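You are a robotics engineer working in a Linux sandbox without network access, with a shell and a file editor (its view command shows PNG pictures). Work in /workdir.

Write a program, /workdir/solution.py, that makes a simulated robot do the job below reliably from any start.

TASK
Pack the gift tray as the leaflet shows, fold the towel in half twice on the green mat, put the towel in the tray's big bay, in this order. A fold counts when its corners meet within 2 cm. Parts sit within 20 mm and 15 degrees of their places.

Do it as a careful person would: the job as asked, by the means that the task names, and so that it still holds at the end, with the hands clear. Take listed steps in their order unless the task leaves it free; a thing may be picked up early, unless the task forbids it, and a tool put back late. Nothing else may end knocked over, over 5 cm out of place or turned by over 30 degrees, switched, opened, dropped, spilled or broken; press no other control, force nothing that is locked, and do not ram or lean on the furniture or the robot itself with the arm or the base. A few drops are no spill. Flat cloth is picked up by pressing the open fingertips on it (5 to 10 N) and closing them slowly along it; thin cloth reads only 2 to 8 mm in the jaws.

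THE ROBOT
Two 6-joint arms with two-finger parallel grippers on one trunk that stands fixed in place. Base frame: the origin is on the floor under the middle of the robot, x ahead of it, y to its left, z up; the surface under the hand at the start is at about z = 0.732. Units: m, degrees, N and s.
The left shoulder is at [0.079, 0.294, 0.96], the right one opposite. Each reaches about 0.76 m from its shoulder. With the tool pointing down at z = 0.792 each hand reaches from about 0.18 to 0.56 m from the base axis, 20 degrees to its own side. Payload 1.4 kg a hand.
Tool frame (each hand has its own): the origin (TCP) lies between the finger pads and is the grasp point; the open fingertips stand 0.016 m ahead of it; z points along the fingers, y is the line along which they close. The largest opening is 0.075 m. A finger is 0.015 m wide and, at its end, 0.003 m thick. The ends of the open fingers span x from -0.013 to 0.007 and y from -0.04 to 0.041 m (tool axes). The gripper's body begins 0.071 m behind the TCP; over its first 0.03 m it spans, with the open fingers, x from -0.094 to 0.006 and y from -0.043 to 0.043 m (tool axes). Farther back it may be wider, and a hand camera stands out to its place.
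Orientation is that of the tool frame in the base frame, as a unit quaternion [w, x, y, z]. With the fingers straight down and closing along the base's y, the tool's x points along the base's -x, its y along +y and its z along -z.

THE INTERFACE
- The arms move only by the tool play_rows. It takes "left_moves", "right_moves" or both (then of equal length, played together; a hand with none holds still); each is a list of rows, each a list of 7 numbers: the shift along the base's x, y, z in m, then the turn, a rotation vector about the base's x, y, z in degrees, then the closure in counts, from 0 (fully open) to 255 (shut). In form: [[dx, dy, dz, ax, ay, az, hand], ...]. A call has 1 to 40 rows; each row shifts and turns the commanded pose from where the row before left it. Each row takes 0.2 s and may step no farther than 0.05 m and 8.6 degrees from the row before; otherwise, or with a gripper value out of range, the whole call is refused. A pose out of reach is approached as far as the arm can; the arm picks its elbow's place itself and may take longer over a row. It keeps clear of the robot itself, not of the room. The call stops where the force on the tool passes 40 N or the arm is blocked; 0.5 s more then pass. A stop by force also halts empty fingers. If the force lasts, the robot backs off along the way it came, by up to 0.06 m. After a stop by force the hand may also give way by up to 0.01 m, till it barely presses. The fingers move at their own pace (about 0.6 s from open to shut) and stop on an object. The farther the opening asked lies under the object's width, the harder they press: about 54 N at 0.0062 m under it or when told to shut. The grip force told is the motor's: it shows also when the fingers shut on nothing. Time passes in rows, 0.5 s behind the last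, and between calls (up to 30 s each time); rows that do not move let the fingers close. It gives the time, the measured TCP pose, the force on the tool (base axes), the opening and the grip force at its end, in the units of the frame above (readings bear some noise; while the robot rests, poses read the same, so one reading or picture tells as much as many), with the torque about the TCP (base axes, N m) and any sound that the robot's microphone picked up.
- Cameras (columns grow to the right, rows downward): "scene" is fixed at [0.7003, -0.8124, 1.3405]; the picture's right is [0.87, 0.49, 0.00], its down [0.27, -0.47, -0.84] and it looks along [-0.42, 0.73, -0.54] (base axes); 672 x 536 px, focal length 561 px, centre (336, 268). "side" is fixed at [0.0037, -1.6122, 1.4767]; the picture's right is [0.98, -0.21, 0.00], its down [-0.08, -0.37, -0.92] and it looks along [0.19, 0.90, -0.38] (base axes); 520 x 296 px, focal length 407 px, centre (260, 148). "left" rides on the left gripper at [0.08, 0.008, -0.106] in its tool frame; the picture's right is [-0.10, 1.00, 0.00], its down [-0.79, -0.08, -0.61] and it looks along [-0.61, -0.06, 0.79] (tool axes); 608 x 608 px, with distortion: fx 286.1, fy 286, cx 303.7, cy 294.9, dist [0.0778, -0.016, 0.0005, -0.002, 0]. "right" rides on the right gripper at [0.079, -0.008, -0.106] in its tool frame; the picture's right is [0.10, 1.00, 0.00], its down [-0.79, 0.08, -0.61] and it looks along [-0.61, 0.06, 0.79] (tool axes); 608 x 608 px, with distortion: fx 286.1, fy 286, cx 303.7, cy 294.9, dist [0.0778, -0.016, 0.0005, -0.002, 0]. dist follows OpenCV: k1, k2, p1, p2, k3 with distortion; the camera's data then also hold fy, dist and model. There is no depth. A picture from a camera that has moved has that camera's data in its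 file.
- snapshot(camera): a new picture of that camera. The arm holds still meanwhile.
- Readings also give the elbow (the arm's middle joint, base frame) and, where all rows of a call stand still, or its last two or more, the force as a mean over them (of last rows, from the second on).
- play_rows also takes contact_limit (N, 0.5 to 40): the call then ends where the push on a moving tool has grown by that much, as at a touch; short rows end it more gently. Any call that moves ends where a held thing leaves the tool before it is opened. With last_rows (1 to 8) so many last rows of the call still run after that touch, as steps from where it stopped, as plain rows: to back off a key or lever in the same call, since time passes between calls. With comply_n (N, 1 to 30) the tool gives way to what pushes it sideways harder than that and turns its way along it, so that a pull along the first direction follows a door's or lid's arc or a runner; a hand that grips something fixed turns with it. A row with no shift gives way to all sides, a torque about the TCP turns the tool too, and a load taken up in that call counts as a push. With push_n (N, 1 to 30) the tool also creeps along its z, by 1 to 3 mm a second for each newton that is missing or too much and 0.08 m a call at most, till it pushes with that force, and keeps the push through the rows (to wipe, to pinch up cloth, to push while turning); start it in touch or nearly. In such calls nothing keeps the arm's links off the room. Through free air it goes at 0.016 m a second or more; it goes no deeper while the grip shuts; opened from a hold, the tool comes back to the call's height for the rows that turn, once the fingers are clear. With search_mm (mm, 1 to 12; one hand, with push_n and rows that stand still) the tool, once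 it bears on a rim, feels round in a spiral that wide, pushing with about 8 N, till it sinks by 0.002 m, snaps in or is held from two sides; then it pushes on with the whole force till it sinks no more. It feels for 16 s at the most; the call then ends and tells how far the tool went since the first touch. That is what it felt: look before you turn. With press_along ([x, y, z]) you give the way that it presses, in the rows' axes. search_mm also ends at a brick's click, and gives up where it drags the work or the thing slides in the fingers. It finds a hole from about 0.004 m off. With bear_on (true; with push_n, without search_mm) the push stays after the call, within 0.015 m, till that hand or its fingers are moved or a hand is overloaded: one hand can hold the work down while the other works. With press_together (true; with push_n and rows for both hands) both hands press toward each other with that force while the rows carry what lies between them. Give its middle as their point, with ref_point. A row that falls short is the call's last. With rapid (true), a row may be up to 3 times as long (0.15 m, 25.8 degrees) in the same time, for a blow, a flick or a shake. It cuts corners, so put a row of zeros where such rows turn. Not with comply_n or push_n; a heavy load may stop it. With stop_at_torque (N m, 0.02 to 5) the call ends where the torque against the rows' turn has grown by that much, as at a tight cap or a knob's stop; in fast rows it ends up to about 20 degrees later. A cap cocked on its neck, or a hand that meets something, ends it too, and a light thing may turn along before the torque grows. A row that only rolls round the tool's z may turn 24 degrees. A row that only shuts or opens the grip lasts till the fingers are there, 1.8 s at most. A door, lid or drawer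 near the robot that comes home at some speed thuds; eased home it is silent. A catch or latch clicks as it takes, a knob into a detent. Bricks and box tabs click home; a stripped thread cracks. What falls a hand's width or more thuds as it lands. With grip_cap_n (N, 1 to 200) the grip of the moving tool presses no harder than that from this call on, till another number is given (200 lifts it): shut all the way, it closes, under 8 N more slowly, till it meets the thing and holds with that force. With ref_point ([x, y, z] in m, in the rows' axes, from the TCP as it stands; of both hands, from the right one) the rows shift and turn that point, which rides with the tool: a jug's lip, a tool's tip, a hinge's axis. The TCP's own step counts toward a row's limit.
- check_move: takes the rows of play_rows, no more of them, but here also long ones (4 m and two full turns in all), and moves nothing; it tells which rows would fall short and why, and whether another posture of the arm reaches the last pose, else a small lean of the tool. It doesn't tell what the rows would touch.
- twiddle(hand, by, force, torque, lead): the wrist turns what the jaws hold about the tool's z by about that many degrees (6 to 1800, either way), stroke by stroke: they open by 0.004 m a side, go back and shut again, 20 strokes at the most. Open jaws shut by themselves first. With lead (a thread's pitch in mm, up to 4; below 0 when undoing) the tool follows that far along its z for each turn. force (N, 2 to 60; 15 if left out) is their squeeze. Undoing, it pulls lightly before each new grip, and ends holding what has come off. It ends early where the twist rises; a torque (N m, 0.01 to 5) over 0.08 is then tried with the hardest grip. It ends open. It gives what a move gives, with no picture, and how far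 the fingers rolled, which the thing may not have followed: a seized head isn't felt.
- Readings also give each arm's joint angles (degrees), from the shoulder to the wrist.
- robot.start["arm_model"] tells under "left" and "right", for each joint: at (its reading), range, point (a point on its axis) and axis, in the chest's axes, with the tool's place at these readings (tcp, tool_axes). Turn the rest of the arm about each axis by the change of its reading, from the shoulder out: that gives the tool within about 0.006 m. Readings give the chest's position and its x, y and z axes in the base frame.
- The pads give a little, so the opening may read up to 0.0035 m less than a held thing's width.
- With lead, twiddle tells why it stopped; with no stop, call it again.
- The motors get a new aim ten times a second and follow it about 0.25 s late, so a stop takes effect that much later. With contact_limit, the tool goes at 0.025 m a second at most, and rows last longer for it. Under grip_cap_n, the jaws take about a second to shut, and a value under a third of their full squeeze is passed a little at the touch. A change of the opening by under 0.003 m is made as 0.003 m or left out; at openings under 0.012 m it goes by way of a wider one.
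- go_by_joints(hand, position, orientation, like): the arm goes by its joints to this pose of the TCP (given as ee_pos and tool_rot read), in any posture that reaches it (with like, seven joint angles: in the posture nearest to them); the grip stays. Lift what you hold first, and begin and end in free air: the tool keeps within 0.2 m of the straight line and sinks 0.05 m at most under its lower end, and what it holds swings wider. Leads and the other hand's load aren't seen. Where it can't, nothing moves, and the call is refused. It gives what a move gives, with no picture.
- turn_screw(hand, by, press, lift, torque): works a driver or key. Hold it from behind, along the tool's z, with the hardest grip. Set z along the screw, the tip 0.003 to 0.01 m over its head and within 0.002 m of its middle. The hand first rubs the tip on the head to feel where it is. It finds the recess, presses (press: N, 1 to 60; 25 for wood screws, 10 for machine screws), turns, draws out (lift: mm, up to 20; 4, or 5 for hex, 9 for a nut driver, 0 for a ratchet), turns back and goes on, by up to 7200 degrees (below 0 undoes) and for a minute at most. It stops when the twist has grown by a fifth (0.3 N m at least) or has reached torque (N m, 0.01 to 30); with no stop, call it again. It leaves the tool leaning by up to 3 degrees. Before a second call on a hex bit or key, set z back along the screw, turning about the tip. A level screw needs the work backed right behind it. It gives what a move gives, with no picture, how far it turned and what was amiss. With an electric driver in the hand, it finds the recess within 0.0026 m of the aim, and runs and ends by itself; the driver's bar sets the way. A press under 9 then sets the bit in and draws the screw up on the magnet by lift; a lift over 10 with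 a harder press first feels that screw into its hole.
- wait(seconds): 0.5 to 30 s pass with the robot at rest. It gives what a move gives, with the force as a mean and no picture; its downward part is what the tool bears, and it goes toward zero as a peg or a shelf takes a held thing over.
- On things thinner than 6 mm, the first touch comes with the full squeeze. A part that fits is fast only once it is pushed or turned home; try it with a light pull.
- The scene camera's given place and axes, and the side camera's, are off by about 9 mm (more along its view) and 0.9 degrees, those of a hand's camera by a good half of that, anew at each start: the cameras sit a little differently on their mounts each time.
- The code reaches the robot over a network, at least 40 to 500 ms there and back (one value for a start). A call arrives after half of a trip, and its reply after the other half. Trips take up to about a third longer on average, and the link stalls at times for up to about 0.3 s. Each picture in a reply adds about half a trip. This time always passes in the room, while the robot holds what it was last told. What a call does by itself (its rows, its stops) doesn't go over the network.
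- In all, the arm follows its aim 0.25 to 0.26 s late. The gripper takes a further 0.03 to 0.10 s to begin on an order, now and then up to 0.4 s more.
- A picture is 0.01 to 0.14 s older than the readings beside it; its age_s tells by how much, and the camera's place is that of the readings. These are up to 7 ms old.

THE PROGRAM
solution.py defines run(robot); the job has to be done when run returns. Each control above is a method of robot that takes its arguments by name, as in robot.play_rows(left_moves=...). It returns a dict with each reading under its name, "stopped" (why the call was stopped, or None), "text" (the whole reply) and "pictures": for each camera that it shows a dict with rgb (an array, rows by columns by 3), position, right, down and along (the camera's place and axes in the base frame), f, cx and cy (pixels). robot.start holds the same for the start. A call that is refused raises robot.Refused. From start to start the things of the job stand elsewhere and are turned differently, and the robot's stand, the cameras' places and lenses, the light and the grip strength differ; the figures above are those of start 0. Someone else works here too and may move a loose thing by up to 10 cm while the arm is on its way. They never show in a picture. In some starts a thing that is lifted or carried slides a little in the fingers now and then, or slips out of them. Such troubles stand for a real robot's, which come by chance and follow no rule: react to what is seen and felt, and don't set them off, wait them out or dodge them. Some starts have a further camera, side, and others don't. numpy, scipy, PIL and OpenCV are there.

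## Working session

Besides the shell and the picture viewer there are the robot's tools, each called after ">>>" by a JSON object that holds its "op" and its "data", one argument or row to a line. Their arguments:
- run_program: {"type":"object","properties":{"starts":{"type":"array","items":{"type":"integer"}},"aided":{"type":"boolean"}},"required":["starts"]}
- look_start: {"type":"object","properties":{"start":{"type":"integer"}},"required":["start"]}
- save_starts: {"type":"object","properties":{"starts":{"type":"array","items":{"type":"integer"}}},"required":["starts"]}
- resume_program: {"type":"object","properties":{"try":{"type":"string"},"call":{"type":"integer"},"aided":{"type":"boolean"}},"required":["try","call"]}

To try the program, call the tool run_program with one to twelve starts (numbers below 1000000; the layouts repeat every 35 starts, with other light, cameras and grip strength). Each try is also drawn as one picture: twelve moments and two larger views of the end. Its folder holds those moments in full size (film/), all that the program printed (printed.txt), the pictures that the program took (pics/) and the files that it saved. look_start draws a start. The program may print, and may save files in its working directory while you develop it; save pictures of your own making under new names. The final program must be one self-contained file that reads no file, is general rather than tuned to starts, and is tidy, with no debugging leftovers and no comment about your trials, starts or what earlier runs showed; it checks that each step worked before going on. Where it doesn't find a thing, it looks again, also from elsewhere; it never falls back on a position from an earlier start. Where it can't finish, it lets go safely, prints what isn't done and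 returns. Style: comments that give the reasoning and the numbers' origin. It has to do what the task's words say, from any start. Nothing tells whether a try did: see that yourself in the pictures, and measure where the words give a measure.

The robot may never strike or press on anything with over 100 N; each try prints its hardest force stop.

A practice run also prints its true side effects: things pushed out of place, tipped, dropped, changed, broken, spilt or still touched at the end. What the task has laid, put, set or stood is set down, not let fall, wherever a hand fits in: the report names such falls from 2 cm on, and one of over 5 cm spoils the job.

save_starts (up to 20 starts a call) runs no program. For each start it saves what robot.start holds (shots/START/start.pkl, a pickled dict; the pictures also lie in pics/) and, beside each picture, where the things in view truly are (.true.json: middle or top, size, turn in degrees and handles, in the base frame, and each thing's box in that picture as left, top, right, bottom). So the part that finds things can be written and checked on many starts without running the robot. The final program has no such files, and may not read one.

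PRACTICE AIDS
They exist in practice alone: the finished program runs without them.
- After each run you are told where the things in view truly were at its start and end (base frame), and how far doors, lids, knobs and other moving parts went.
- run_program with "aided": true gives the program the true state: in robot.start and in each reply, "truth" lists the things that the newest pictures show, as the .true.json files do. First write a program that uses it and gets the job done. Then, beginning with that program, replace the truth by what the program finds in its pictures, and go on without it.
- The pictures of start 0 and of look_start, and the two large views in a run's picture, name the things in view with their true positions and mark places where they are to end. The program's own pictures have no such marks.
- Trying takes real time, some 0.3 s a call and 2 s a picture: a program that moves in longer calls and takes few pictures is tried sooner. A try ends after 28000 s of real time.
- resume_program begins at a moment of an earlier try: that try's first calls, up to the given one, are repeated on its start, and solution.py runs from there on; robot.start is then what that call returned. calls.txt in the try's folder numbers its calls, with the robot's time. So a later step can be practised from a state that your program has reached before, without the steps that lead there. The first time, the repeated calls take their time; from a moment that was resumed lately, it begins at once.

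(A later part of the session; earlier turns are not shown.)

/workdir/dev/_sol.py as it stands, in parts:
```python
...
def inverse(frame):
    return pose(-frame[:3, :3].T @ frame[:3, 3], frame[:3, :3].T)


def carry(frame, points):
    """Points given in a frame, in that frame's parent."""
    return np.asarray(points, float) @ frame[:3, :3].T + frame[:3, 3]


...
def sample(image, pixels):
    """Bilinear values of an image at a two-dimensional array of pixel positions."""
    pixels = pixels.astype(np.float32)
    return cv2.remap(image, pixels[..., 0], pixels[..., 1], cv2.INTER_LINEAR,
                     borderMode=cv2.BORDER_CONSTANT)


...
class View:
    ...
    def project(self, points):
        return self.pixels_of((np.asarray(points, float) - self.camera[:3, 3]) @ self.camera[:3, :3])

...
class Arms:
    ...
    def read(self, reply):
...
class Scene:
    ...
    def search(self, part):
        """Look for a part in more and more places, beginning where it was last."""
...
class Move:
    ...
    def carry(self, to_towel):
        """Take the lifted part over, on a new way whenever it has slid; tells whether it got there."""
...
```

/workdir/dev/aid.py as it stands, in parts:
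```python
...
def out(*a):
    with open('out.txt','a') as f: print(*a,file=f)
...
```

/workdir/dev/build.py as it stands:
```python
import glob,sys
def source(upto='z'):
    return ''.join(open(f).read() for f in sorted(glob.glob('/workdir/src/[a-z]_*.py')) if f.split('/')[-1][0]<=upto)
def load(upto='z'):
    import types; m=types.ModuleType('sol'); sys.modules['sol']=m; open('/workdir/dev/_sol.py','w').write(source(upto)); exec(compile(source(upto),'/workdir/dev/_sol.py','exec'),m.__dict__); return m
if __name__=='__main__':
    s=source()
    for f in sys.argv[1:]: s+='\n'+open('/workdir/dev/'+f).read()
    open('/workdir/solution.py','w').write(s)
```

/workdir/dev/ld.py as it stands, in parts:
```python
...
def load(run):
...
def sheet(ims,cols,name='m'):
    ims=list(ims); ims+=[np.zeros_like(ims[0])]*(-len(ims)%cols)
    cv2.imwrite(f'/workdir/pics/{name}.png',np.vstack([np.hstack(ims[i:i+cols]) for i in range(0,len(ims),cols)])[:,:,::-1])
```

```bash
cd /workdir/dev; grep -l "TOWEL landed" ../runs/*/out.txt; cat ld.py; cat lg.py | head -40; grep -nE "snap|TOWEL|LANDED|pose" ../runs/027_start5/out.txt | sed -n '18,50p' | cut -c1-220
```

```text
../runs/026_start0/out.txt
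../runs/026_start18/out.txt
../runs/026_start2/out.txt
../runs/026_start21/out.txt
../runs/026_start23/out.txt
../runs/026_start5/out.txt
../runs/027_start0/out.txt
../runs/027_start1/out.txt
../runs/027_start12/out.txt
../runs/027_start18/out.txt
../runs/027_start2/out.txt
../runs/027_start21/out.txt
../runs/027_start23/out.txt
../runs/027_start3/out.txt
../runs/027_start5/out.txt
../runs/027_start7/out.txt
../runs/028_start5/out.txt
../runs/029_start18/out.txt
import os; os.environ['OMP_NUM_THREADS']='1'
import build,pickle,time; build.load('y'); from sol import *
np.set_printoptions(linewidth=220,suppress=True,precision=4)
class FakeRobot:
    def __init__(s,start): s.start=start
def load(run):
    d=pickle.load(open(f'/workdir/runs/{run}/log.pkl','rb')); arms=Arms(FakeRobot(d['log'][0]['read']))
    arms.calibration.state=d['state']; arms.calibration.covariance=d['cov']; arms.gains=d['gains']; V=[]
    for e in d['log']:
        if e['cam'] in HANDS: v=arms.prepare(View(e['pic'],e['cam'],e['joints'],e['slack'],e['opening']))
        else: v=View(e['pic']); v.classify(np.ones(3))
        v.e=e; V.append(v)
    m=d['T'].get('green mat'); G=arms.calibration.mat@inverse(flat_pose(*m['top'][:2],MAT_Z,wrap(m['yaw']+90,180))) if m else None
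    return arms,V,d,G
NAMES=['blue left-foot slide','blue right-foot slide','soap bar','nail brush','bubble bath']
def crop(v,c,size,out=300,img=None):
    u=v.project(np.array([c]))[0]; z=((c-v.camera[:3,3])@v.camera[:3,2]); k=out/(size*286/z*(1+.5*np.sum(((u-v.centre)/286)**2)))
    M=np.array([[k,0,out/2-k*u[0]],[0,k,out/2-k*u[1]]]); return cv2.warpAffine(v.rgb if img is None else img,M,(out,out),flags=cv2.INTER_CUBIC),M
def sheet(ims,cols,name='m'):
    ims=list(ims); ims+=[np.zeros_like(ims[0])]*(-len(ims)%cols)
    cv2.imwrite(f'/workdir/pics/{name}.png',np.vstack([np.hstack(ims[i:i+cols]) for i in range(0,len(ims),cols)])[:,:,::-1])
from ld import *
import io
def ckpt(run,n=None):
    import glob,sol
    fs=sorted(glob.glob(f'/workdir/runs/{run}/ck_*.pkl'),key=lambda f:int(f.split('_')[-1][:-4])); f=fs[0] if n is None else f'/workdir/runs/{run}/ck_{n}.pkl'
    class U(pickle.Unpickler):
        def persistent_load(s,p): return None if p=='tap' else getattr(sol,p[4:])
    return U(open(f,'rb')).load()[0]
class Log:
    def __init__(s,run):
        s.d=pickle.load(open(f'/workdir/runs/{run}/log.pkl','rb')); s.L=s.d['log']; s.sc=ckpt(run); s.arms=s.sc.arms; s.parts={p.name:p for p in s.sc.parts}
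        s.byn={e['n']:k for k,e in enumerate(s.L)}
    def view(s,n):
        e=s.e=s.L[s.byn[n]]
        if 'state' in e: s.arms.calibration.state=e['state'].copy()
        v=s.arms.prepare(View(e['pic'],e['cam'],e['joints'],e['slack'],e['opening']))
        if 'camera' in e:
            v.camera,v.tool=e['camera'],e['tool']
            for p in s.sc.parts: p.pose=e['poses'][p.name]
        m=s.d['T'].get('green mat'); s.G=s.arms.calibration.mat@inverse(flat_pose(*m['top'][:2],MAT_Z,wrap(m['yaw']+90,180))) if m else None
        return v
    def truth(s,name):
        n=NAMES[list(s.parts).index(name)]; t=next((t for t in s.e['truth'] if t['name']==n),None)
        return None if t is None else s.G@flat_pose(*t['centre'][:2],t['foot_top_z'][0],t['yaw']+(90 if 'slide' in n else 0))
47:#41 snap right idx 17 (1.9)
50:#44 snap left idx 18 (1.8)
52:TOWEL m1 [[-125, -202, 3], [137, -186, 4], [119, 196, 3], [-143, 180, 3]] c1-c0 [262, 16] c2-c3 [262, 16] c2-c0 [244, 398] c3-c0 [-18, 382]
54:pinch_pose right [130.2, -150.9, 4.4] z [ 0.09  0.59 -0.8 ] y [-0.96  0.26  0.08] 20
55:landing_pose right [-121.4, -169.3, 10.7] z [ 0.19  0.22 -0.96] y [-0.91 -0.32 -0.26] 
56:pinch_pose left [114.9, 163.2, 3.7] z [-0.06 -0.35 -0.93] y [ 0.99  0.08 -0.1 ] 5
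57:landing_pose left [-135.5, 148.2, 10.7] z [ 0.25 -0.15 -0.96] y [ 0.97 -0.02  0.26] 
60:#47 snap right idx 19 (2.6)
62:#49 snap left idx 20 (2.8)
68:#55 t116.0 (222+25.5) 10  l [0.5683, 0.2469, 0.7521] [  4  72  41  68  70 -88] F [0.1, -0.6, -0.3] w 0.0166 0.0 r [0.5752, -0.0761, 0.7546] [ 16  72  46  45  54 -51] F [-0.2, 0.3, 0.2] w 0.0147 0.3 stopped in row 5 (l
69:#56 t117.9 (247+12.5) 6 {'push_n': 7, 'press_along': [0, 0, -1]} l [0.5679, 0.2491, 0.7526] [  4  72  42  68  70 -88] F [-11.0, 0.0, 1.9] w 0.0072 0.9 r [0.5782, -0.0743, 0.7549] [ 16  72  45  44  54 -51] F [3.0, 0.1,
75:#61 snap right idx 21 (2.7)
76:TOWEL held [[-117, -202, 3], [-45, -184, 92], [-66, 180, 75], [-136, 180, 3]] c1-c0 [72, 18] c2-c3 [70, 0] c2-c0 [51, 382] c3-c0 [-19, 382]
78:#62 snap left idx 22 (3.7)
79:TOWEL held [[-117, -202, 3], [-45, -184, 92], [-66, 180, 75], [-136, 180, 3]] c1-c0 [72, 18] c2-c3 [70, 0] c2-c0 [51, 382] c3-c0 [-19, 382]
84:#66 snap right idx 23 (2.8)
85:#67 snap left idx 24 (3.7)
86:TOWEL landed [[-117, -203, 4], [-111, -194, 31], [-129, 171, 15], [-137, 180, 3]] c1-c0 [6, 9] c2-c3 [8, -9] c2-c0 [-12, 374] c3-c0 [-20, 383]
87:  LANDED {'right': [-111.9, -174.8, 10.5], 'left': [-124.8, 142.7, 12.3]}
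93:#73 snap left idx 25 (2.0)
96:#76 snap right idx 26 (3.1)
98:#78 snap right idx 27 (2.0)
100:TOWEL m2 [[-117, -202, 3], [-113, -208, 10], [-134, 172, 11], [-137, 180, 3]] c1-c0 [4, -6] c2-c3 [3, -8] c2-c0 [-17, 374] c3-c0 [-20, 382]
102:TOWEL  [[-117, -202, 3], [-113, -208, 10], [-134, 172, 11], [-137, 180, 3]] c1-c0 [4, -6] c2-c3 [3, -8] c2-c0 [-17, 374] c3-c0 [-20, 382]
103:pinch_pose left [-92.3, 166.9, 4.7] z [ 0.14 -0.14 -0.98] y [-0.01  0.99 -0.14] 0
104:landing_pose left [-73.6, -182.9, 14.0] z [ 0.14  0.   -0.99] y [-0.03  1.    0.  ] 
107:#81 snap left idx 28 (3.6)
119:#92 snap left idx 29 (3.4)
120:TOWEL held [[-121, -188, 3], [-118, -191, 10], [-117, -110, 115], [-109, -85, 88]] c1-c0 [3, -3] c2-c3 [-8, -25] c2-c0 [4, 78] c3-c0 [12, 103]
125:#96 snap left idx 30 (2.2)
126:TOWEL landed [[-121, -188, 3], [-118, -191, 10], [-131, 167, 35], [-124, 185, 3]] c1-c0 [3, -3] c2-c3 [-7, -18] c2-c0 [-10, 355] c3-c0 [-3, 373]
127:  LANDED {'left': [-90.6, 166.0, 5.7]}
131:#100 snap left idx 31 (1.4)
```

```bash
cd /workdir; cat src/a_geom.py | sed -n 1,216p
```

```text
"""Pack the bath-set gift tray, fold the towel twice and lay it in the tray's big bay.

The readings put a hand up to some degrees off, so the program first calibrates both arms and
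their cameras on the mat and the tray, and then plans in true coordinates (m, degrees).
"""
import collections
import contextlib
import copy
import functools
import itertools
import math

import cv2
import numpy as np
from scipy import ndimage, spatial

HANDS = ("left", "right")
UP = np.array([0.0, 0.0, 1.0])

# Sizes of the things of the job. Heights are above the floor.
TABLE_Z = 0.730
MAT_Z = 0.732
MAT_HALF = np.array([0.160, 0.210])
TRAY_HALF = np.array([0.135, 0.185])
TRAY_TOP_Z = 0.766
TRAY_FLOOR_Z = 0.735


class Trouble(Exception):
    """A step of the job could not be done."""


# ---------------------------------------------------------------------------------------------
# Poses and kinematics
# ---------------------------------------------------------------------------------------------

def rotation(vector):
    return cv2.Rodrigues(np.radians(np.asarray(vector, float)))[0]


def rotation_vector(matrix):
    return np.degrees(cv2.Rodrigues(np.ascontiguousarray(matrix))[0].ravel())


def rot_x(angle):
    c, s = math.cos(math.radians(angle)), math.sin(math.radians(angle))
    return np.array([[1, 0, 0], [0, c, -s], [0, s, c]])


def rot_y(angle):
    c, s = math.cos(math.radians(angle)), math.sin(math.radians(angle))
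    return np.array([[c, 0, s], [0, 1, 0], [-s, 0, c]])


def rot_z(angle):
    c, s = math.cos(math.radians(angle)), math.sin(math.radians(angle))
    return np.array([[c, -s, 0], [s, c, 0], [0, 0, 1]])


def wrap(angle, period=360.0):
    return (angle + period / 2) % period - period / 2


def unit(vector):
    return vector / np.maximum(np.linalg.norm(vector, axis=-1, keepdims=True), 1e-12)


def pose(position, axes=None):
    result = np.eye(4)
    result[:3, 3] = position
    if axes is not None:
        result[:3, :3] = axes
    return result


def flat_pose(x, y, z, yaw):
    return pose((x, y, z), rot_z(yaw))


def yaw_of(frame):
    return math.degrees(math.atan2(frame[1, 0], frame[0, 0]))


def inverse(frame):
    return pose(-frame[:3, :3].T @ frame[:3, 3], frame[:3, :3].T)


def carry(frame, points):
    """Points given in a frame, in that frame's parent."""
    return np.asarray(points, float) @ frame[:3, :3].T + frame[:3, 3]


def shifted(frame, shift):
    return pose(frame[:3, 3] + shift, frame[:3, :3])


def blend(a, b, share):
    turn = rotation(share * rotation_vector(b[:3, :3] @ a[:3, :3].T))
    return pose(a[:3, 3] + share * (b[:3, 3] - a[:3, 3]), turn @ a[:3, :3])


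def gap(a, b):
    """Distance and angle between two poses."""
    return (np.linalg.norm(b[:3, 3] - a[:3, 3]),
            np.linalg.norm(rotation_vector(b[:3, :3] @ a[:3, :3].T)))


def box_corners(low, high):
    return np.array(list(itertools.product(*zip(low, high))), float)


def box_surface(low, high, spacing):
    """Points on the faces of a box."""
    lines = [np.linspace(a, b, 2 + int((b - a) / spacing)) for a, b in zip(low, high)]
    points = np.stack(np.meshgrid(*lines, indexing="ij"), -1).reshape(-1, 3)
    return points[(np.isclose(points, low) | np.isclose(points, high)).any(1)]


def tool_axes(heading, tilt, bank=0.0):
    """Fingers down, the camera looking towards `heading`, the fingers tilted that way by `tilt`.

    Without bank the closing line stays level, so both fingertips are equally high.
    """
    return rot_z(heading) @ rot_y(-tilt) @ rot_x(bank) @ np.diag([-1.0, 1.0, -1.0])


def tip_pose(point, heading, tilt, bank=0.0):
    """The tool's pose with the middle between its fingertips' lower edges at this point."""
    axes = tool_axes(heading, tilt, bank)
    return pose(point - axes @ (np.clip(tilt, -3, 3) * 0.001, 0, FINGERTIP_Z), axes)


# Link lengths and joint ranges as arm_model gives them (its locked third joint is left out).
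SHOULDER_OFFSET, UPPER_ARM, FOREARM, WRIST_LINK = 0.020, 0.2640, 0.2522, 0.0740
FOREARM_BEND = 13.75
TCP_FROM_WRIST = np.array([0.0437, 0.0, 0.1663])
JOINT_RANGE = np.array([[-148, 173], [-88, 118], [2, 175], [-88, 88], [2, 178], [-118, 118]], float)
MIRROR = {"left": -1.0, "right": 1.0}
ARM_BASE = {"left": np.array([0.06, 0.30, 0.96]), "right": np.array([0.06, -0.30, 0.96])}


def arm_chain(hand, joints):
    """The tool's pose, a point on each joint's axis, and each joint's axis."""
    side = MIRROR[hand]
    plane = rot_z(side * joints[0])
    shoulder = ARM_BASE[hand] + plane[:, 0] * SHOULDER_OFFSET
    elbow = shoulder + plane @ rot_y(joints[1])[:, 2] * UPPER_ARM
    pitch = elbow + plane @ rot_y(joints[1] + joints[2] - FOREARM_BEND)[:, 2] * FOREARM
    link = plane @ rot_y(joints[1] + joints[2] + joints[3])
    wrist = pitch + link[:, 2] * WRIST_LINK
    axes = link @ rot_x(side * (joints[4] - 90)) @ rot_z(side * joints[5])
    across = plane[:, 1]
    return (pose(wrist + axes @ TCP_FROM_WRIST, axes),
            np.array([ARM_BASE[hand], shoulder, elbow, pitch, wrist, wrist]),
            np.array([side * UP, across, across, across, side * link[:, 0], side * axes[:, 2]]))


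def solve_arm(hand, tools):
    """The joint angles (elbow up) for one tool pose or an array of them; NaN where too far away."""
    side = MIRROR[hand]
    x, y, z = np.moveaxis(tools[..., :3, 3] - tools[..., :3, :3] @ TCP_FROM_WRIST - ARM_BASE[hand], -1, 0)
    bearing = np.arctan2(y, x)
    # The tool's axes as seen in the arm's own upright plane.
    c, s = np.cos(bearing)[..., None], np.sin(bearing)[..., None]
    ahead = c * tools[..., 0, :3] + s * tools[..., 1, :3]
    aside = c * tools[..., 1, :3] - s * tools[..., 0, :3]
    pitch = np.arctan2(ahead[..., 2], tools[..., 2, 2]) % (2 * np.pi)
    swing = -np.arcsin(np.clip(aside[..., 2], -1, 1))
    roll = np.arctan2(aside[..., 0], aside[..., 1])
    out = np.hypot(x, y) - SHOULDER_OFFSET - WRIST_LINK * np.sin(pitch)
    up = z - WRIST_LINK * np.cos(pitch)
    cosine = (out ** 2 + up ** 2 - UPPER_ARM ** 2 - FOREARM ** 2) / (2 * UPPER_ARM * FOREARM)
    bend = np.arccos(np.where(np.abs(cosine) <= 1, cosine, np.nan))
    shoulder = np.arctan2(out, up) - np.arctan2(FOREARM * np.sin(bend), UPPER_ARM + FOREARM * cosine)
    elbow = bend + math.radians(FOREARM_BEND)
    return np.degrees(np.stack([side * bearing, shoulder, elbow, pitch - shoulder - elbow,
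                                np.pi / 2 + side * swing, side * roll], -1))


def joint_room(joints):
    """Degrees to the nearest joint limit.

    An elbow within 16 degrees of straight counts as one: there the arm swings and misreads forces.
    """
    room = np.minimum(joints - JOINT_RANGE[:, 0], JOINT_RANGE[:, 1] - joints).min(-1)
    return np.nan_to_num(np.minimum(room, joints[..., 2] - FOREARM_BEND - 16), nan=-180.0)


def gravity_torques(tool, points, axes):
    """Rough torque of the arm's own weight about each joint (N m), from masses of a light arm."""
    masses = np.array([1.2, 0.5, 0.6, 0.4, 0.4, 0.7])
    places = np.array([(points[1] + points[2]) / 2, points[2], (points[2] + points[3]) / 2,
                       points[3], points[4], points[4] + tool[:3, :3] @ (0.01, 0.0, 0.07)])
    beyond = np.arange(6) >= np.array([0, 0, 2, 4, 5, 5])[:, None]
    lever = (beyond * masses) @ places - (beyond @ masses)[:, None] * points
    return 9.81 * (lever[:, 0] * axes[:, 1] - lever[:, 1] * axes[:, 0])


# One finger, seen from the side and from the camera (tool axes, stereo from two openings):
# for each z, the x of its flaring far edge and its thickness. Its near edge is straight.
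FINGER_NEAR_X = 0.0055
FINGERTIP_Z = 0.016
FINGER_Z = np.array([16, 10, 2, -4, -9, -14, -20, -26, -34, -42, -49, -55, -60]) * 1e-3
FINGER_FAR_X = np.array([-6, -10.5, -18.5, -24, -28.5, -33.5, -38, -44, -53, -64, -77, -90, -92]) * 1e-3
FINGER_THICKNESS = np.array([3.2, 3.9, 5.3, 6.4, 7.3, 8.6, 10.3, 12.8, 16.3, 19.0, 21.8, 23.6, 24]) * 1e-3
FINGER_PAD = 0.001      # the visible inner face lies this far behind the opening that is read
OPEN = 0.075


def finger_points(opening, side):
    """Corners of one finger's cross-sections: (section, corner, xyz), outer corners first."""
    inner = np.full_like(FINGER_Z, side * (opening / 2 + FINGER_PAD))
    outer = side * (opening / 2 + FINGER_THICKNESS)
    near = np.full_like(FINGER_Z, FINGER_NEAR_X)
    return np.stack([np.c_[near, outer, FINGER_Z], np.c_[FINGER_FAR_X, outer, FINGER_Z],
                     np.c_[FINGER_FAR_X, inner, FINGER_Z], np.c_[near, inner, FINGER_Z]], axis=1)
```

```bash
cd /workdir/dev; cat > t_k1.py <<'EOF'
from ld import *
import re,sys
ims=[]
for run in sys.argv[1:]:
    arms,V,d,G=load(run); txt=open(f'/workdir/runs/{run}/out.txt').read().split('\n')
    k=next(i for i,l in enumerate(txt) if l.startswith('TOWEL landed'))
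    for l in txt[k-2:k]:
        v=V[int(re.search(r'idx (\d+)',l)[1])]; ims.append(cv2.resize(v.rgb,(400,400),interpolation=cv2.INTER_AREA))
sheet(ims,4)
EOF
python3 t_k1.py 027_start0 027_start1 027_start18 027_start21 027_start5 027_start3
```

```text
(no output)
```

View /workdir/pics/m.png

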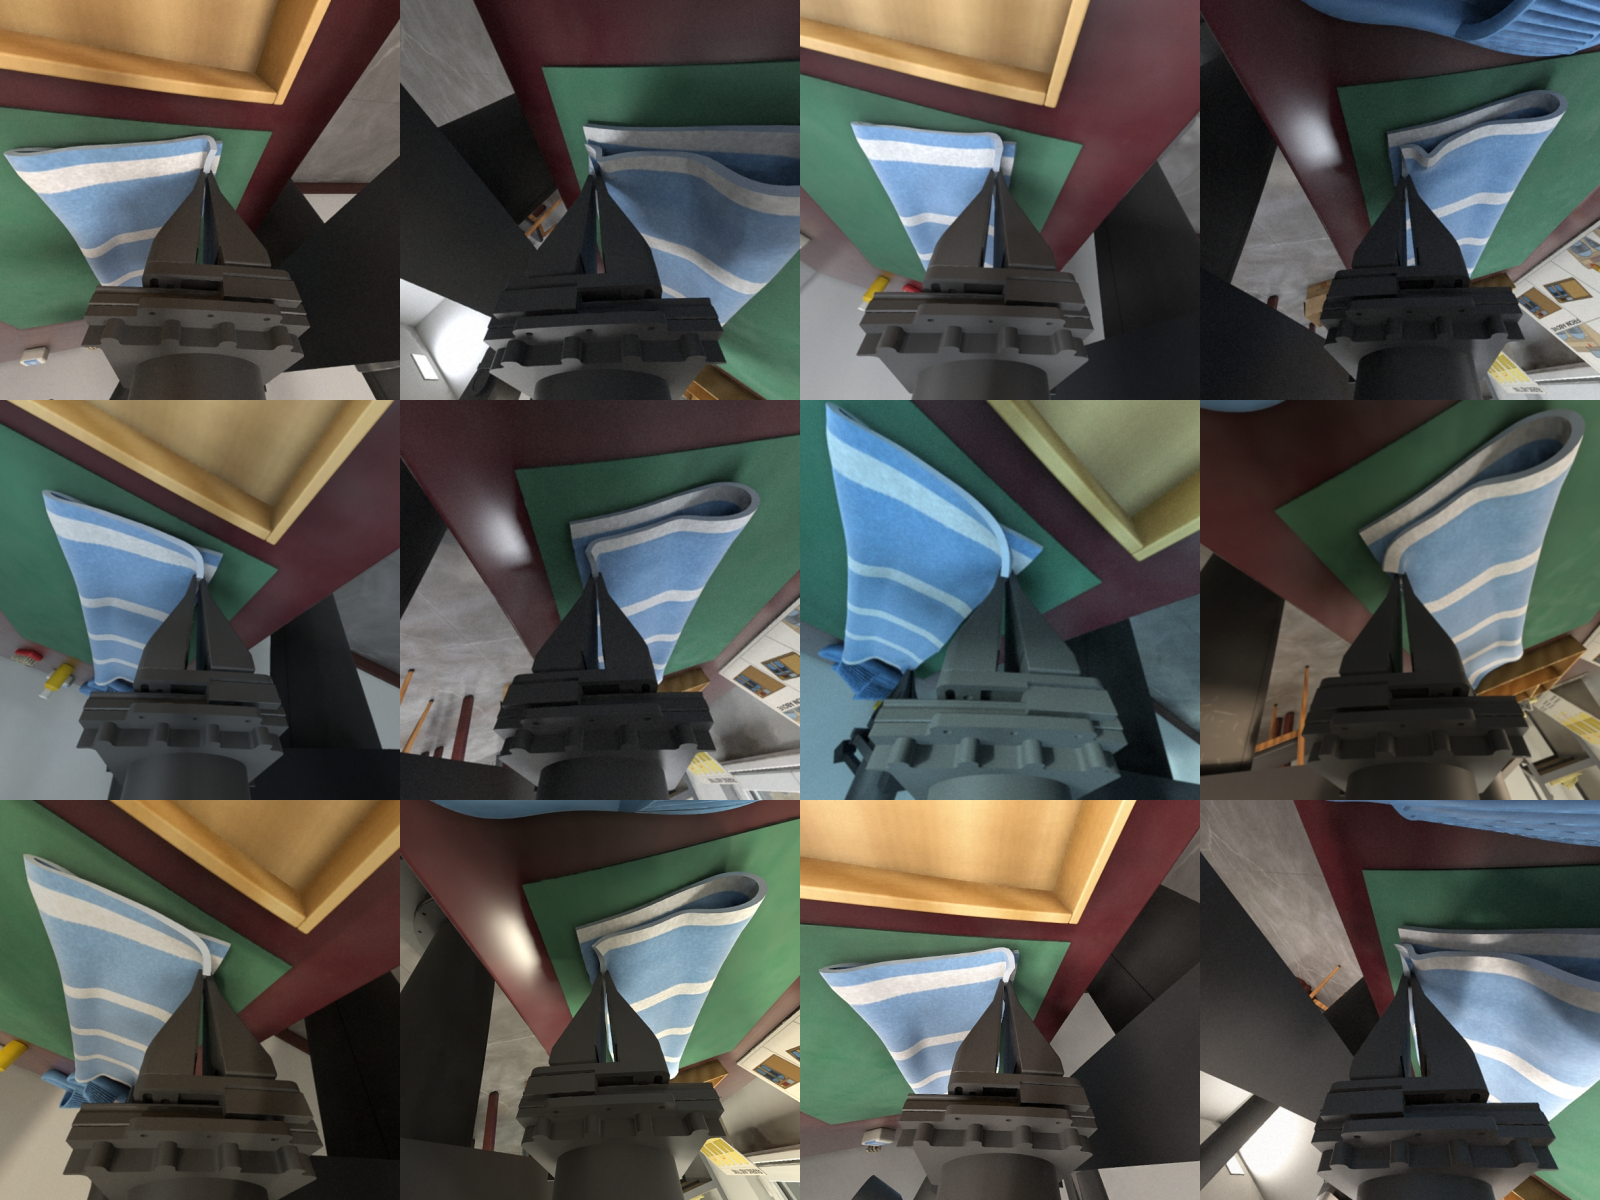

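```bash
cd /workdir/dev; cat > t_k2.py <<'EOF'
from ld import *
import re,sys,glob
rows=[]
def crease(v,mat,y,x0,r):
    xs=np.arange(x0+.09,x0+.17,.0005); o=[]
    P=np.stack(np.broadcast_arrays(xs[:,None],y+np.arange(-.01,.011,.001)[None],r),-1)
    W=carry(mat,P); pix=v.project(W)
    c=sample(np.float32(v.clear*(2.*~(v.green|v.table|v.wood)-1)),pix).mean(1); k=c.cumsum().argmax()
    if not(8<=k<len(c)-9 and c[k-8:k].mean()>.3 and c[k+1:k+9].mean()<-.3): return np.nan
    cam=carry(inverse(mat),v.camera[:3,3]); d=np.array([xs[k]-cam[0],cam[2]-r]); return xs[k]-r*np.hypot(*d)/d[1]
for f in sorted(glob.glob('/workdir/runs/02[6-9]_*/log.pkl')):
    run=f.split('/')[-2]; T=open(f'/workdir/runs/{run}/out.txt').read(); txt=T.split('\n')
    if 'TOWEL landed' not in T or 'TOWEL m2' not in T: continue
    arms,V,d,G=load(run); mat=arms.calibration.mat
    m2=next(i for i,l in enumerate(txt) if l.startswith('TOWEL m2'))
    k=max(i for i,l in enumerate(txt[:m2]) if l.startswith('TOWEL landed'))
    land=np.array(eval(re.search(r'(\[\[.*?\]\])',txt[k])[1]))*1e-3; fin=np.array(eval(re.search(r'(\[\[.*?\]\])',txt[m2])[1]))*1e-3
    tips=eval(txt[k+1].split('LANDED')[1])
    for l,(b,t),h,s in zip(txt[k-2:k],((0,1),(3,2)),('right','left'),(1,-1)):
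        v=V[int(re.search(r'idx (\d+)',l)[1])]; o=[]
        for ins in (.02,.04,.07):
            y=land[b,1]+s*ins; xn=np.interp(y,land[[0,3],1],land[[0,3],0]); o.append(2*(crease(v,mat,y,xn,.011)-xn))
        res=fin[t,0]-fin[b,0]
        print(run,h,'res %.0f'%(res*1e3),'tip %.0f'%(tips[h][0]-land[b,0]*1e3),'slide %.0f'%((fin[b,0]-land[b,0])*1e3),(np.array(o)*1e3).round(),((np.array(o)-res)*1e3).round()); rows.append([s,res*1e3,tips[h][0]-land[b,0]*1e3,*np.array(o)*1e3])
R=np.array(rows)
for s in (1,-1):
    A=R[R[:,0]==s]; print(s,np.nanmean(A[:,2:]-A[:,1:2],0),np.nanstd(A[:,2:]-A[:,1:2],0))
EOF
python3 t_k2.py
```

```text
026_start18 right res 7 tip 12 slide 0 [229. 228. 224.] [222. 221. 217.]
026_start18 left res 9 tip 18 slide -1 [240. 237. 233.] [231. 228. 224.]
026_start2 right res 6 tip 10 slide 0 [225. 226. 227.] [219. 220. 221.]
026_start2 left res 6 tip 14 slide 0 [227. 226. 227.] [221. 220. 221.]
026_start21 right res 1 tip 4 slide 0 [ nan 228. 223.] [ nan 227. 222.]
026_start21 left res -1 tip 10 slide 0 [233. 231. 230.] [234. 232. 231.]
026_start23 right res -4 tip 1 slide -1 [ nan 229. 223.] [ nan 233. 227.]
026_start23 left res 1 tip 9 slide 0 [222. 220. 217.] [221. 219. 216.]
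026_start5 right res 3 tip 8 slide 0 [ nan 234. 230.] [ nan 231. 227.]
026_start5 left res 2 tip 14 slide 0 [227. 222. 216.] [225. 220. 214.]
027_start0 right res 2 tip 9 slide 6 [229. 225. 219.] [227. 223. 217.]
027_start0 left res -4 tip 7 slide 1 [nan nan nan] [nan nan nan]
027_start1 right res 6 tip 11 slide 0 [226. 227. 228.] [220. 221. 222.]
027_start1 left res -1 tip 10 slide 0 [237. 231. 228.] [238. 232. 229.]
027_start12 right res 1 tip 8 slide 1 [225. 223. 215.] [224. 222. 214.]
027_start12 left res -4 tip 9 slide 0 [210. 208. 206.] [214. 212. 210.]
027_start18 right res 5 tip 8 slide -1 [230. 231. 226.] [225. 226. 221.]
027_start18 left res 5 tip 14 slide 1 [245. 236. 226.] [240. 231. 221.]
027_start2 right res 2 tip 6 slide 0 [226. 227. 221.] [224. 225. 219.]
027_start2 left res 0 tip 10 slide 0 [234. 226. 220.] [234. 226. 220.]
027_start21 right res 6 tip 8 slide 2 [232. 231. 227.] [226. 225. 221.]
027_start21 left res -2 tip 9 slide 0 [235. 227. 222.] [237. 229. 224.]
027_start23 right res 6 tip 7 slide 0 [231. 235. 231.] [225. 229. 225.]
027_start23 left res 0 tip 11 slide 0 [224. 220. 216.] [224. 220. 216.]
027_start3 right res -1 tip 8 slide 7 [231. 228. 221.] [232. 229. 222.]
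027_start3 left res -5 tip 6 slide 0 [nan nan nan] [nan nan nan]
027_start5 right res 4 tip 5 slide 0 [228. 230. 225.] [224. 226. 221.]
027_start5 left res 3 tip 12 slide 0 [240. 231. 222.] [237. 228. 219.]
027_start7 right res 5 tip 10 slide 0 [227. 227. 225.] [222. 222. 220.]
027_start7 left res 7 tip 14 slide 0 [245. 236. 229.] [238. 229. 222.]
1 [  4.4533 224.1308 225.2512 221.0615] [2.1391 3.3116 3.8246 3.3929]
-1 [ 10.     230.3576 225.0125 220.577 ] [1.7821 8.0361 6.0622 5.6395]
```

```bash
cd /workdir; ls runs/027_start2 runs/032_start22 | head -50; ls; echo; grep -n -B14 -A22 "^PINCH 1" runs/027_start2/out.txt | cut -c1-300; echo; grep -n -B14 -A12 "^PINCH 1" runs/032_start22/out.txt | cut -c1-300
```

```text
runs/027_start2:
calls.txt
ck_102.pkl
ck_44.pkl
ck_76.pkl
film
film.png
log.pkl
out.txt
pics
printed.txt
solution.py

runs/032_start22:
calls.txt
ck_128.pkl
ck_177.pkl
ck_228.pkl
ck_296.pkl
ck_34.pkl
ck_340.pkl
ck_363.pkl
ck_79.pkl
film
film.png
log.pkl
out.txt
pics
printed.txt
solution.py
data
dev
mont.py
pics
runs
shots
solution.py
src
src_020
src_024
src_031
start0
tools_list.py

59-#46 t107.0 (183+4.8) 17  r [0.521, -0.1713, 0.8064] [ 12  53  66  55  67 -61] F [-1.2, 0.2, 0.7] w 0.0749 0.0  
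60-#47 snap right idx 19 (2.4)
61-#48 t112.2 (190+5.0) 20  l [0.5102, 0.1525, 0.8071] [ 19  65  44  76  80 -67] F [-5.1, 1.2, -0.1] w 0.0749 0.2  
62-#49 snap left idx 20 (2.0)
63-#50 t114.0 (197+1.5) 2  l [0.51, 0.1519, 0.8023] [ 19  65  44  76  79 -68] F [-7.4, 3.1, -0.5] w 0.032 0.0 r [0.5218, -0.1704, 0.8062] [ 12  54  66  55  67 -61] F [-4.4, -0.2, 0.8] w 0.032 0.1  
64-#51 t117.0 (199+3.9) 11  l [0.5135, 0.1516, 0.7667] [ 19  68  47  69  80 -69] F [-0.3, 0.4, 1.2] w 0.032 0.1 r [0.5213, -0.173, 0.763] [ 12  57  70  47  67 -62] F [0.0, 0.6, 0.7] w 0.032 0.0  
65-#52 t119.3 (203+3.5) 8  l [0.5102, 0.1523, 0.7592] [ 19  68  48  68  80 -69] F [-2.6, 1.5, 0.2] w 0.032 0.2 r [0.521, -0.1743, 0.7605] [ 12  57  70  47  67 -62] F [-1.5, 0.8, 1.0] w 0.032 0.0  
66-#53 t121.7 (206+10.9) 8  l [0.5114, 0.1518, 0.7532] [ 20  68  49  67  80 -69] F [-1.0, 0.4, -0.4] w 0.032 0.1 r [0.5213, -0.1756, 0.7527] [ 11  58  70  47  66 -63] F [-4.1, -0.6, 0.3] w 0.032 0.2  
67-#54 t123.5 (217+10.4) 5 {'push_n': 7, 'press_along': [0, 0, -1]} l [0.5115, 0.1516, 0.7506] [ 20  69  49  67  80 -69] F [-1.0, -0.2, 4.2] w 0.032 0.1 r [0.5215, -0.1754, 0.7513] [ 11  59  69  47  66 -63] F [-3.8, -1.2, 6.2] w 0.032 0.1  
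68-#55 t131.6 (228+56.4) 10  l [0.5134, 0.1511, 0.7542] [ 20  68  49  67  80 -68] F [7.5, -2.1, -0.1] w 0.0099 0.0 r [0.5241, -0.1693, 0.7542] [ 11  59  69  47  64 -62] F [7.0, 1.6, 0.0] w 0.007 6.9 stopped in row 7 (left hand): the held thing left the tool; the commanded pose is now the measured on
69-#56 t133.9 (284+20.1) 4 {'push_n': 7, 'press_along': [0, 0, -1]} l [0.5145, 0.1515, 0.7571] [ 20  68  49  67  80 -68] F [0.3, 0.7, 0.7] w 0.0035 3.1 r [0.5251, -0.1694, 0.7534] [ 11  59  68  47  64 -62] F [1.0, 0.5, -0.1] w 0.0032 14.7 stopped in row 3 (left hand): the held thing left the tool; t
70-#57 t135.4 (304+16.4) 2  l [0.5149, 0.1515, 0.7567] [ 20  68  49  67  80 -68] F [-0.4, 0.3, 0.0] w 0.0026 53.5 r [0.5251, -0.1694, 0.7533] [ 11  59  68  47  64 -62] F [0.5, -0.1, -0.1] w 0.0026 54.1  
71-#58 t138.0 (320+29.4) 9  l [0.5134, 0.1526, 0.7661] [ 20  67  48  68  80 -68] F [-1.3, 0.4, -0.2] w 0.0026 54.6 r [0.5232, -0.1693, 0.7658] [ 11  58  68  49  64 -62] F [1.3, 0.2, -1.2] w 0.0026 53.7  
72-#59 t140.4 (350+29.2) 8  l [0.5128, 0.1533, 0.7723] [ 20  67  48  70  80 -68] F [-0.2, -0.3, -1.4] w 0.0026 54.0 r [0.5222, -0.1686, 0.7729] [ 12  57  68  50  64 -62] F [0.0, 0.2, -0.6] w 0.0026 53.8  
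73:PINCH 1 [0.0026, 0.0026] {'right': np.float64(34.2), 'left': np.float64(31.9)} corners [[138.1, -186.8], [120.4, 195.8]]
74-#60 t144.2 (379+44.3) 15  l [0.3309, 0.1429, 0.8197] [ 35  17 124  30  87 -51] F [2.4, -0.8, -0.6] w 0.0026 53.9 r [0.3432, -0.1809, 0.8223] [ 25  10 132  24  79 -68] F [-0.9, -1.9, 0.2] w 0.0026 54.4  
75-#61 snap right idx 21 (3.2)
76-TOWEL held [[-112, -203, 3], [-48, -182, 89], [-65, 181, 68], [-133, 180, 3]] c1-c0 [64, 21] c2-c3 [68, 1] c2-c0 [47, 384] c3-c0 [-21, 383]
77-  tip [-47.3, -161.8, 72.3]
78-#62 snap left idx 22 (4.5)
79-TOWEL held [[-112, -203, 3], [-48, -182, 89], [-66, 181, 68], [-133, 180, 3]] c1-c0 [64, 21] c2-c3 [67, 1] c2-c0 [46, 384] c3-c0 [-21, 383]
80-  tip [-62.3, 152.8, 71.1]
81-#63 t147.8 (431+45.7) 10  l [0.2695, 0.1344, 0.7626] [ 48  17 144   3  96 -39] F [0.1, -0.5, 1.5] w 0.0026 54.4 r [0.2835, -0.1926, 0.7646] [ 33   9 156  -4  87 -69] F [1.0, 0.4, 1.3] w 0.0026 54.2  
82-#64 t149.2 (477+10.3) 3  l [0.2682, 0.1353, 0.7589] [ 48  18 144   3  96 -39] F [-0.6, 0.7, 1.8] w 0.0026 54.1 r [0.2815, -0.1956, 0.7613] [ 33  10 156  -4  87 -69] F [0.3, 1.9, 0.8] w 0.0026 53.6  
83-#65 t150.6 (487+8.6) 3  l [0.2681, 0.1352, 0.7595] [ 48  18 144   4  96 -39] F [-0.1, -0.3, 0.2] w 0.0026 54.2 r [0.2808, -0.1957, 0.761] [ 33  10 156  -4  87 -69] F [-0.7, -0.4, 0.2] w 0.0026 54.5  
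84-#66 snap right idx 23 (6.2)
85-#67 snap left idx 24 (5.9)
86-TOWEL landed [[-113, -203, 3], [-109, -196, 29], [-123, 172, 9], [-133, 180, 3]] c1-c0 [4, 7] c2-c3 [10, -8] c2-c0 [-10, 375] c3-c0 [-20, 383]
87-  LANDED {'right': [-106.9, -177.3, 11.4], 'left': [-123.5, 144.5, 12.0]}
88-#68 t153.2 (508+13.7) 4  l [0.2646, 0.1415, 0.758] [ 48  18 144   5  96 -39] F [0.5, 0.1, -0.7] w 0.0442 0.2 r [0.277, -0.202, 0.7598] [ 33  10 156  -3  88 -69] F [0.7, 0.1, 2.0] w 0.0438 0.1  
89-#69 t155.4 (522+3.8) 7  r [0.2771, -0.2033, 0.8283] [ 33  -7 150  22  88 -69] F [-1.0, 0.5, -2.6] w 0.0438 0.0  
90-#70 t157.6 (525+4.9) 7  l [0.265, 0.143, 0.8238] [ 48   5 139  24  96 -40] F [0.5, -0.3, -2.4] w 0.0442 0.1  
91-#71 t162.8 (531+6.1) 21  r [0.2826, -0.4191, 0.9716] [-28   1 105  69  90  -3] F [-1.2, 1.8, -2.1] w 0.0749 0.0  
92-#72 t165.2 (537+2.7) 8  l [0.304, 0.0665, 0.8949] [ 56  27  94  66 102 -61] F [-0.4, 1.1, 0.0] w 0.0749 0.0  
93-#73 snap left idx 25 (2.5)
94-#74 t170.6 (542+5.7) 20  l [0.2916, 0.3103, 0.9696] [ -2  -3 110  69  90  -3] F [1.9, -1.3, 0.8] w 0.0749 0.0  
95-#75 t175.4 (548+6.3) 20  r [0.3117, -0.0831, 0.8874] [ 52  31  90  68 102 -43] F [-4.2, -7.7, -0.3] w 0.0749 0.0  

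407-landing_pose left [-135.1, 148.0, 10.7] z [ 0.27 -0.12 -0.96] y [0.96 0.09 0.26] 
408-#311 t631.9 (991+3.1) 20  l [0.2928, 0.3077, 0.9702] [ -1  -3 110  69  90  -2] F [2.9, -0.2, 3.1] w 0.0746 0.2  
409-#312 t637.1 (994+5.0) 22  r [0.5211, -0.1811, 0.8065] [ 11  62  49  70  68 -62] F [-4.0, -0.8, -2.0] w 0.0746 0.1  
410-#313 snap right idx 81 (1.6)
411-#314 t641.8 (1000+4.4) 15  l [0.5134, 0.147, 0.8078] [ 20  58  57  65  79 -68] F [12.1, -4.3, -0.1] w 0.0746 0.1  
412-#315 snap left idx 82 (1.4)
413-#316 t643.9 (1006+1.8) 2  l [0.5102, 0.1463, 0.8062] [ 20  58  57  65  79 -68] F [0.0, 0.3, 0.3] w 0.0317 0.0 r [0.5229, -0.1805, 0.8064] [ 11  62  49  70  68 -62] F [0.3, -0.5, 0.3] w 0.0317 0.1  
414-#317 t646.0 (1008+2.2) 6  l [0.5135, 0.1454, 0.768] [ 20  61  60  58  78 -69] F [-7.9, 3.0, 1.6] w 0.0317 0.1 r [0.5247, -0.1751, 0.7613] [ 12  66  53  62  68 -62] F [-4.2, -1.4, 0.6] w 0.0317 0.0  
415-#318 t647.4 (1010+1.3) 3  l [0.5128, 0.1441, 0.7633] [ 20  61  61  57  78 -69] F [1.1, -0.4, 0.4] w 0.0317 0.1 r [0.5245, -0.1761, 0.7592] [ 12  66  54  62  68 -63] F [-0.5, -0.7, 0.8] w 0.0317 0.2  
416-#319 t648.8 (1012+5.5) 3  l [0.513, 0.1445, 0.7574] [ 20  62  61  56  78 -69] F [0.3, -0.5, -0.4] w 0.0317 0.1 r [0.5221, -0.1782, 0.7525] [ 12  66  54  61  68 -63] F [-14.4, -2.1, 1.6] w 0.0317 0.1  
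417-#320 t650.7 (1017+6.7) 5 {'push_n': 7, 'press_along': [0, 0, -1]} l [0.513, 0.1448, 0.7506] [ 20  62  62  55  78 -69] F [0.2, 0.2, 3.1] w 0.0317 0.1 r [0.5223, -0.1774, 0.7497] [ 12  66  54  60  68 -63] F [-3.5, -0.6, 5.6] w 0.0317 0.1  
418-#321 t658.1 (1024+43.0) 8  l [0.5134, 0.1445, 0.7519] [ 20  62  61  56  78 -69] F [-1.0, 0.1, 5.1] w 0.0067 9.5 r [0.5199, -0.176, 0.7507] [ 12  66  54  61  68 -62] F [-3.0, -0.5, 4.7] w 0.0048 6.4  
419-#322 t660.5 (1067+11.8) 5  l [0.5108, 0.1461, 0.7591] [ 20  61  62  57  78 -69] F [3.7, -1.1, -0.4] w 0.0024 53.4 r [0.5196, -0.1767, 0.7562] [ 12  66  54  62  68 -63] F [-1.6, 0.7, -1.0] w 0.0029 53.9  
420-#323 t662.1 (1079+8.4) 4  l [0.5105, 0.1467, 0.7751] [ 20  60  60  60  78 -69] F [2.6, -1.2, -1.8] w 0.0024 53.7 r [0.5193, -0.1771, 0.7687] [ 12  65  52  65  68 -63] F [-9.1, -0.8, -0.4] w 0.0029 54.3  
421:PINCH 1 [0.0029, 0.0024] {'right': np.float64(33.9), 'left': np.float64(32.0)} corners [[137.2, -186.0], [120.1, 196.6]]
422-#324 t665.9 (1087+20.1) 15  l [0.3277, 0.1286, 0.8238] [ 37  13 128  24  86 -51] F [2.4, -1.3, -0.6] w 0.0024 54.1 r [0.3466, -0.1925, 0.8158] [ 22  14 128  30  78 -71] F [2.4, 1.1, -0.3] w 0.0024 54.5  
423-#325 snap right idx 83 (4.0)
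424-#326 snap left idx 84 (3.8)
425-#327 t670.1 (1115+16.0) 11  l [0.2597, 0.1131, 0.7667] [ 51  15 145   0  95 -36] F [2.0, 0.2, 1.7] w 0.0024 54.0 r [0.2801, -0.2055, 0.755] [ 29  13 153   2  84 -73] F [0.9, -0.5, 0.8] w 0.0024 54.4  
426-#328 t671.5 (1131+7.0) 3  l [0.26, 0.1141, 0.7641] [ 52  16 146  -1  95 -36] F [0.3, -0.9, 0.7] w 0.0024 53.6 r [0.2799, -0.2071, 0.7513] [ 29  14 153   1  85 -73] F [-1.3, 0.4, 2.2] w 0.0024 54.1  
427-#329 t672.9 (1138+5.4) 3  l [0.2595, 0.1141, 0.764] [ 52  16 146  -1  95 -36] F [3.4, -2.3, -0.7] w 0.0024 53.8 r [0.2812, -0.2066, 0.7518] [ 29  14 152   1  85 -73] F [-2.1, 0.5, 1.3] w 0.0024 53.5  
428-#330 t675.1 (1144+6.0) 4  l [0.2565, 0.1224, 0.7611] [ 51  16 146   0  96 -37] F [-1.4, 2.2, 0.4] w 0.0444 0.1 r [0.2786, -0.2119, 0.7505] [ 29  14 152   3  85 -74] F [1.4, 0.2, -1.8] w 0.0444 0.1  
429-#331 t677.4 (1150+3.0) 7  r [0.2776, -0.2123, 0.8187] [ 29  -2 146  25  85 -73] F [-0.7, -0.5, -1.8] w 0.0444 0.0  
430-#332 t679.6 (1153+3.2) 7  l [0.2565, 0.1256, 0.8275] [ 51   2 141  20  96 -37] F [-1.0, 0.3, -1.1] w 0.0444 0.1  
431-#333 t685.0 (1156+4.4) 21  r [0.2804, -0.4194, 0.9718] [-28   0 106  69  90  -4] F [-3.6, 1.3, -1.6] w 0.0749 0.0  
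432-#334 t687.4 (1161+2.2) 8  l [0.2896, 0.0495, 0.8903] [ 59  25  98  61 100 -61] F [-1.1, 2.4, -0.6] w 0.0749 0.0  
433-#335 snap left idx 85 (1.5)
```

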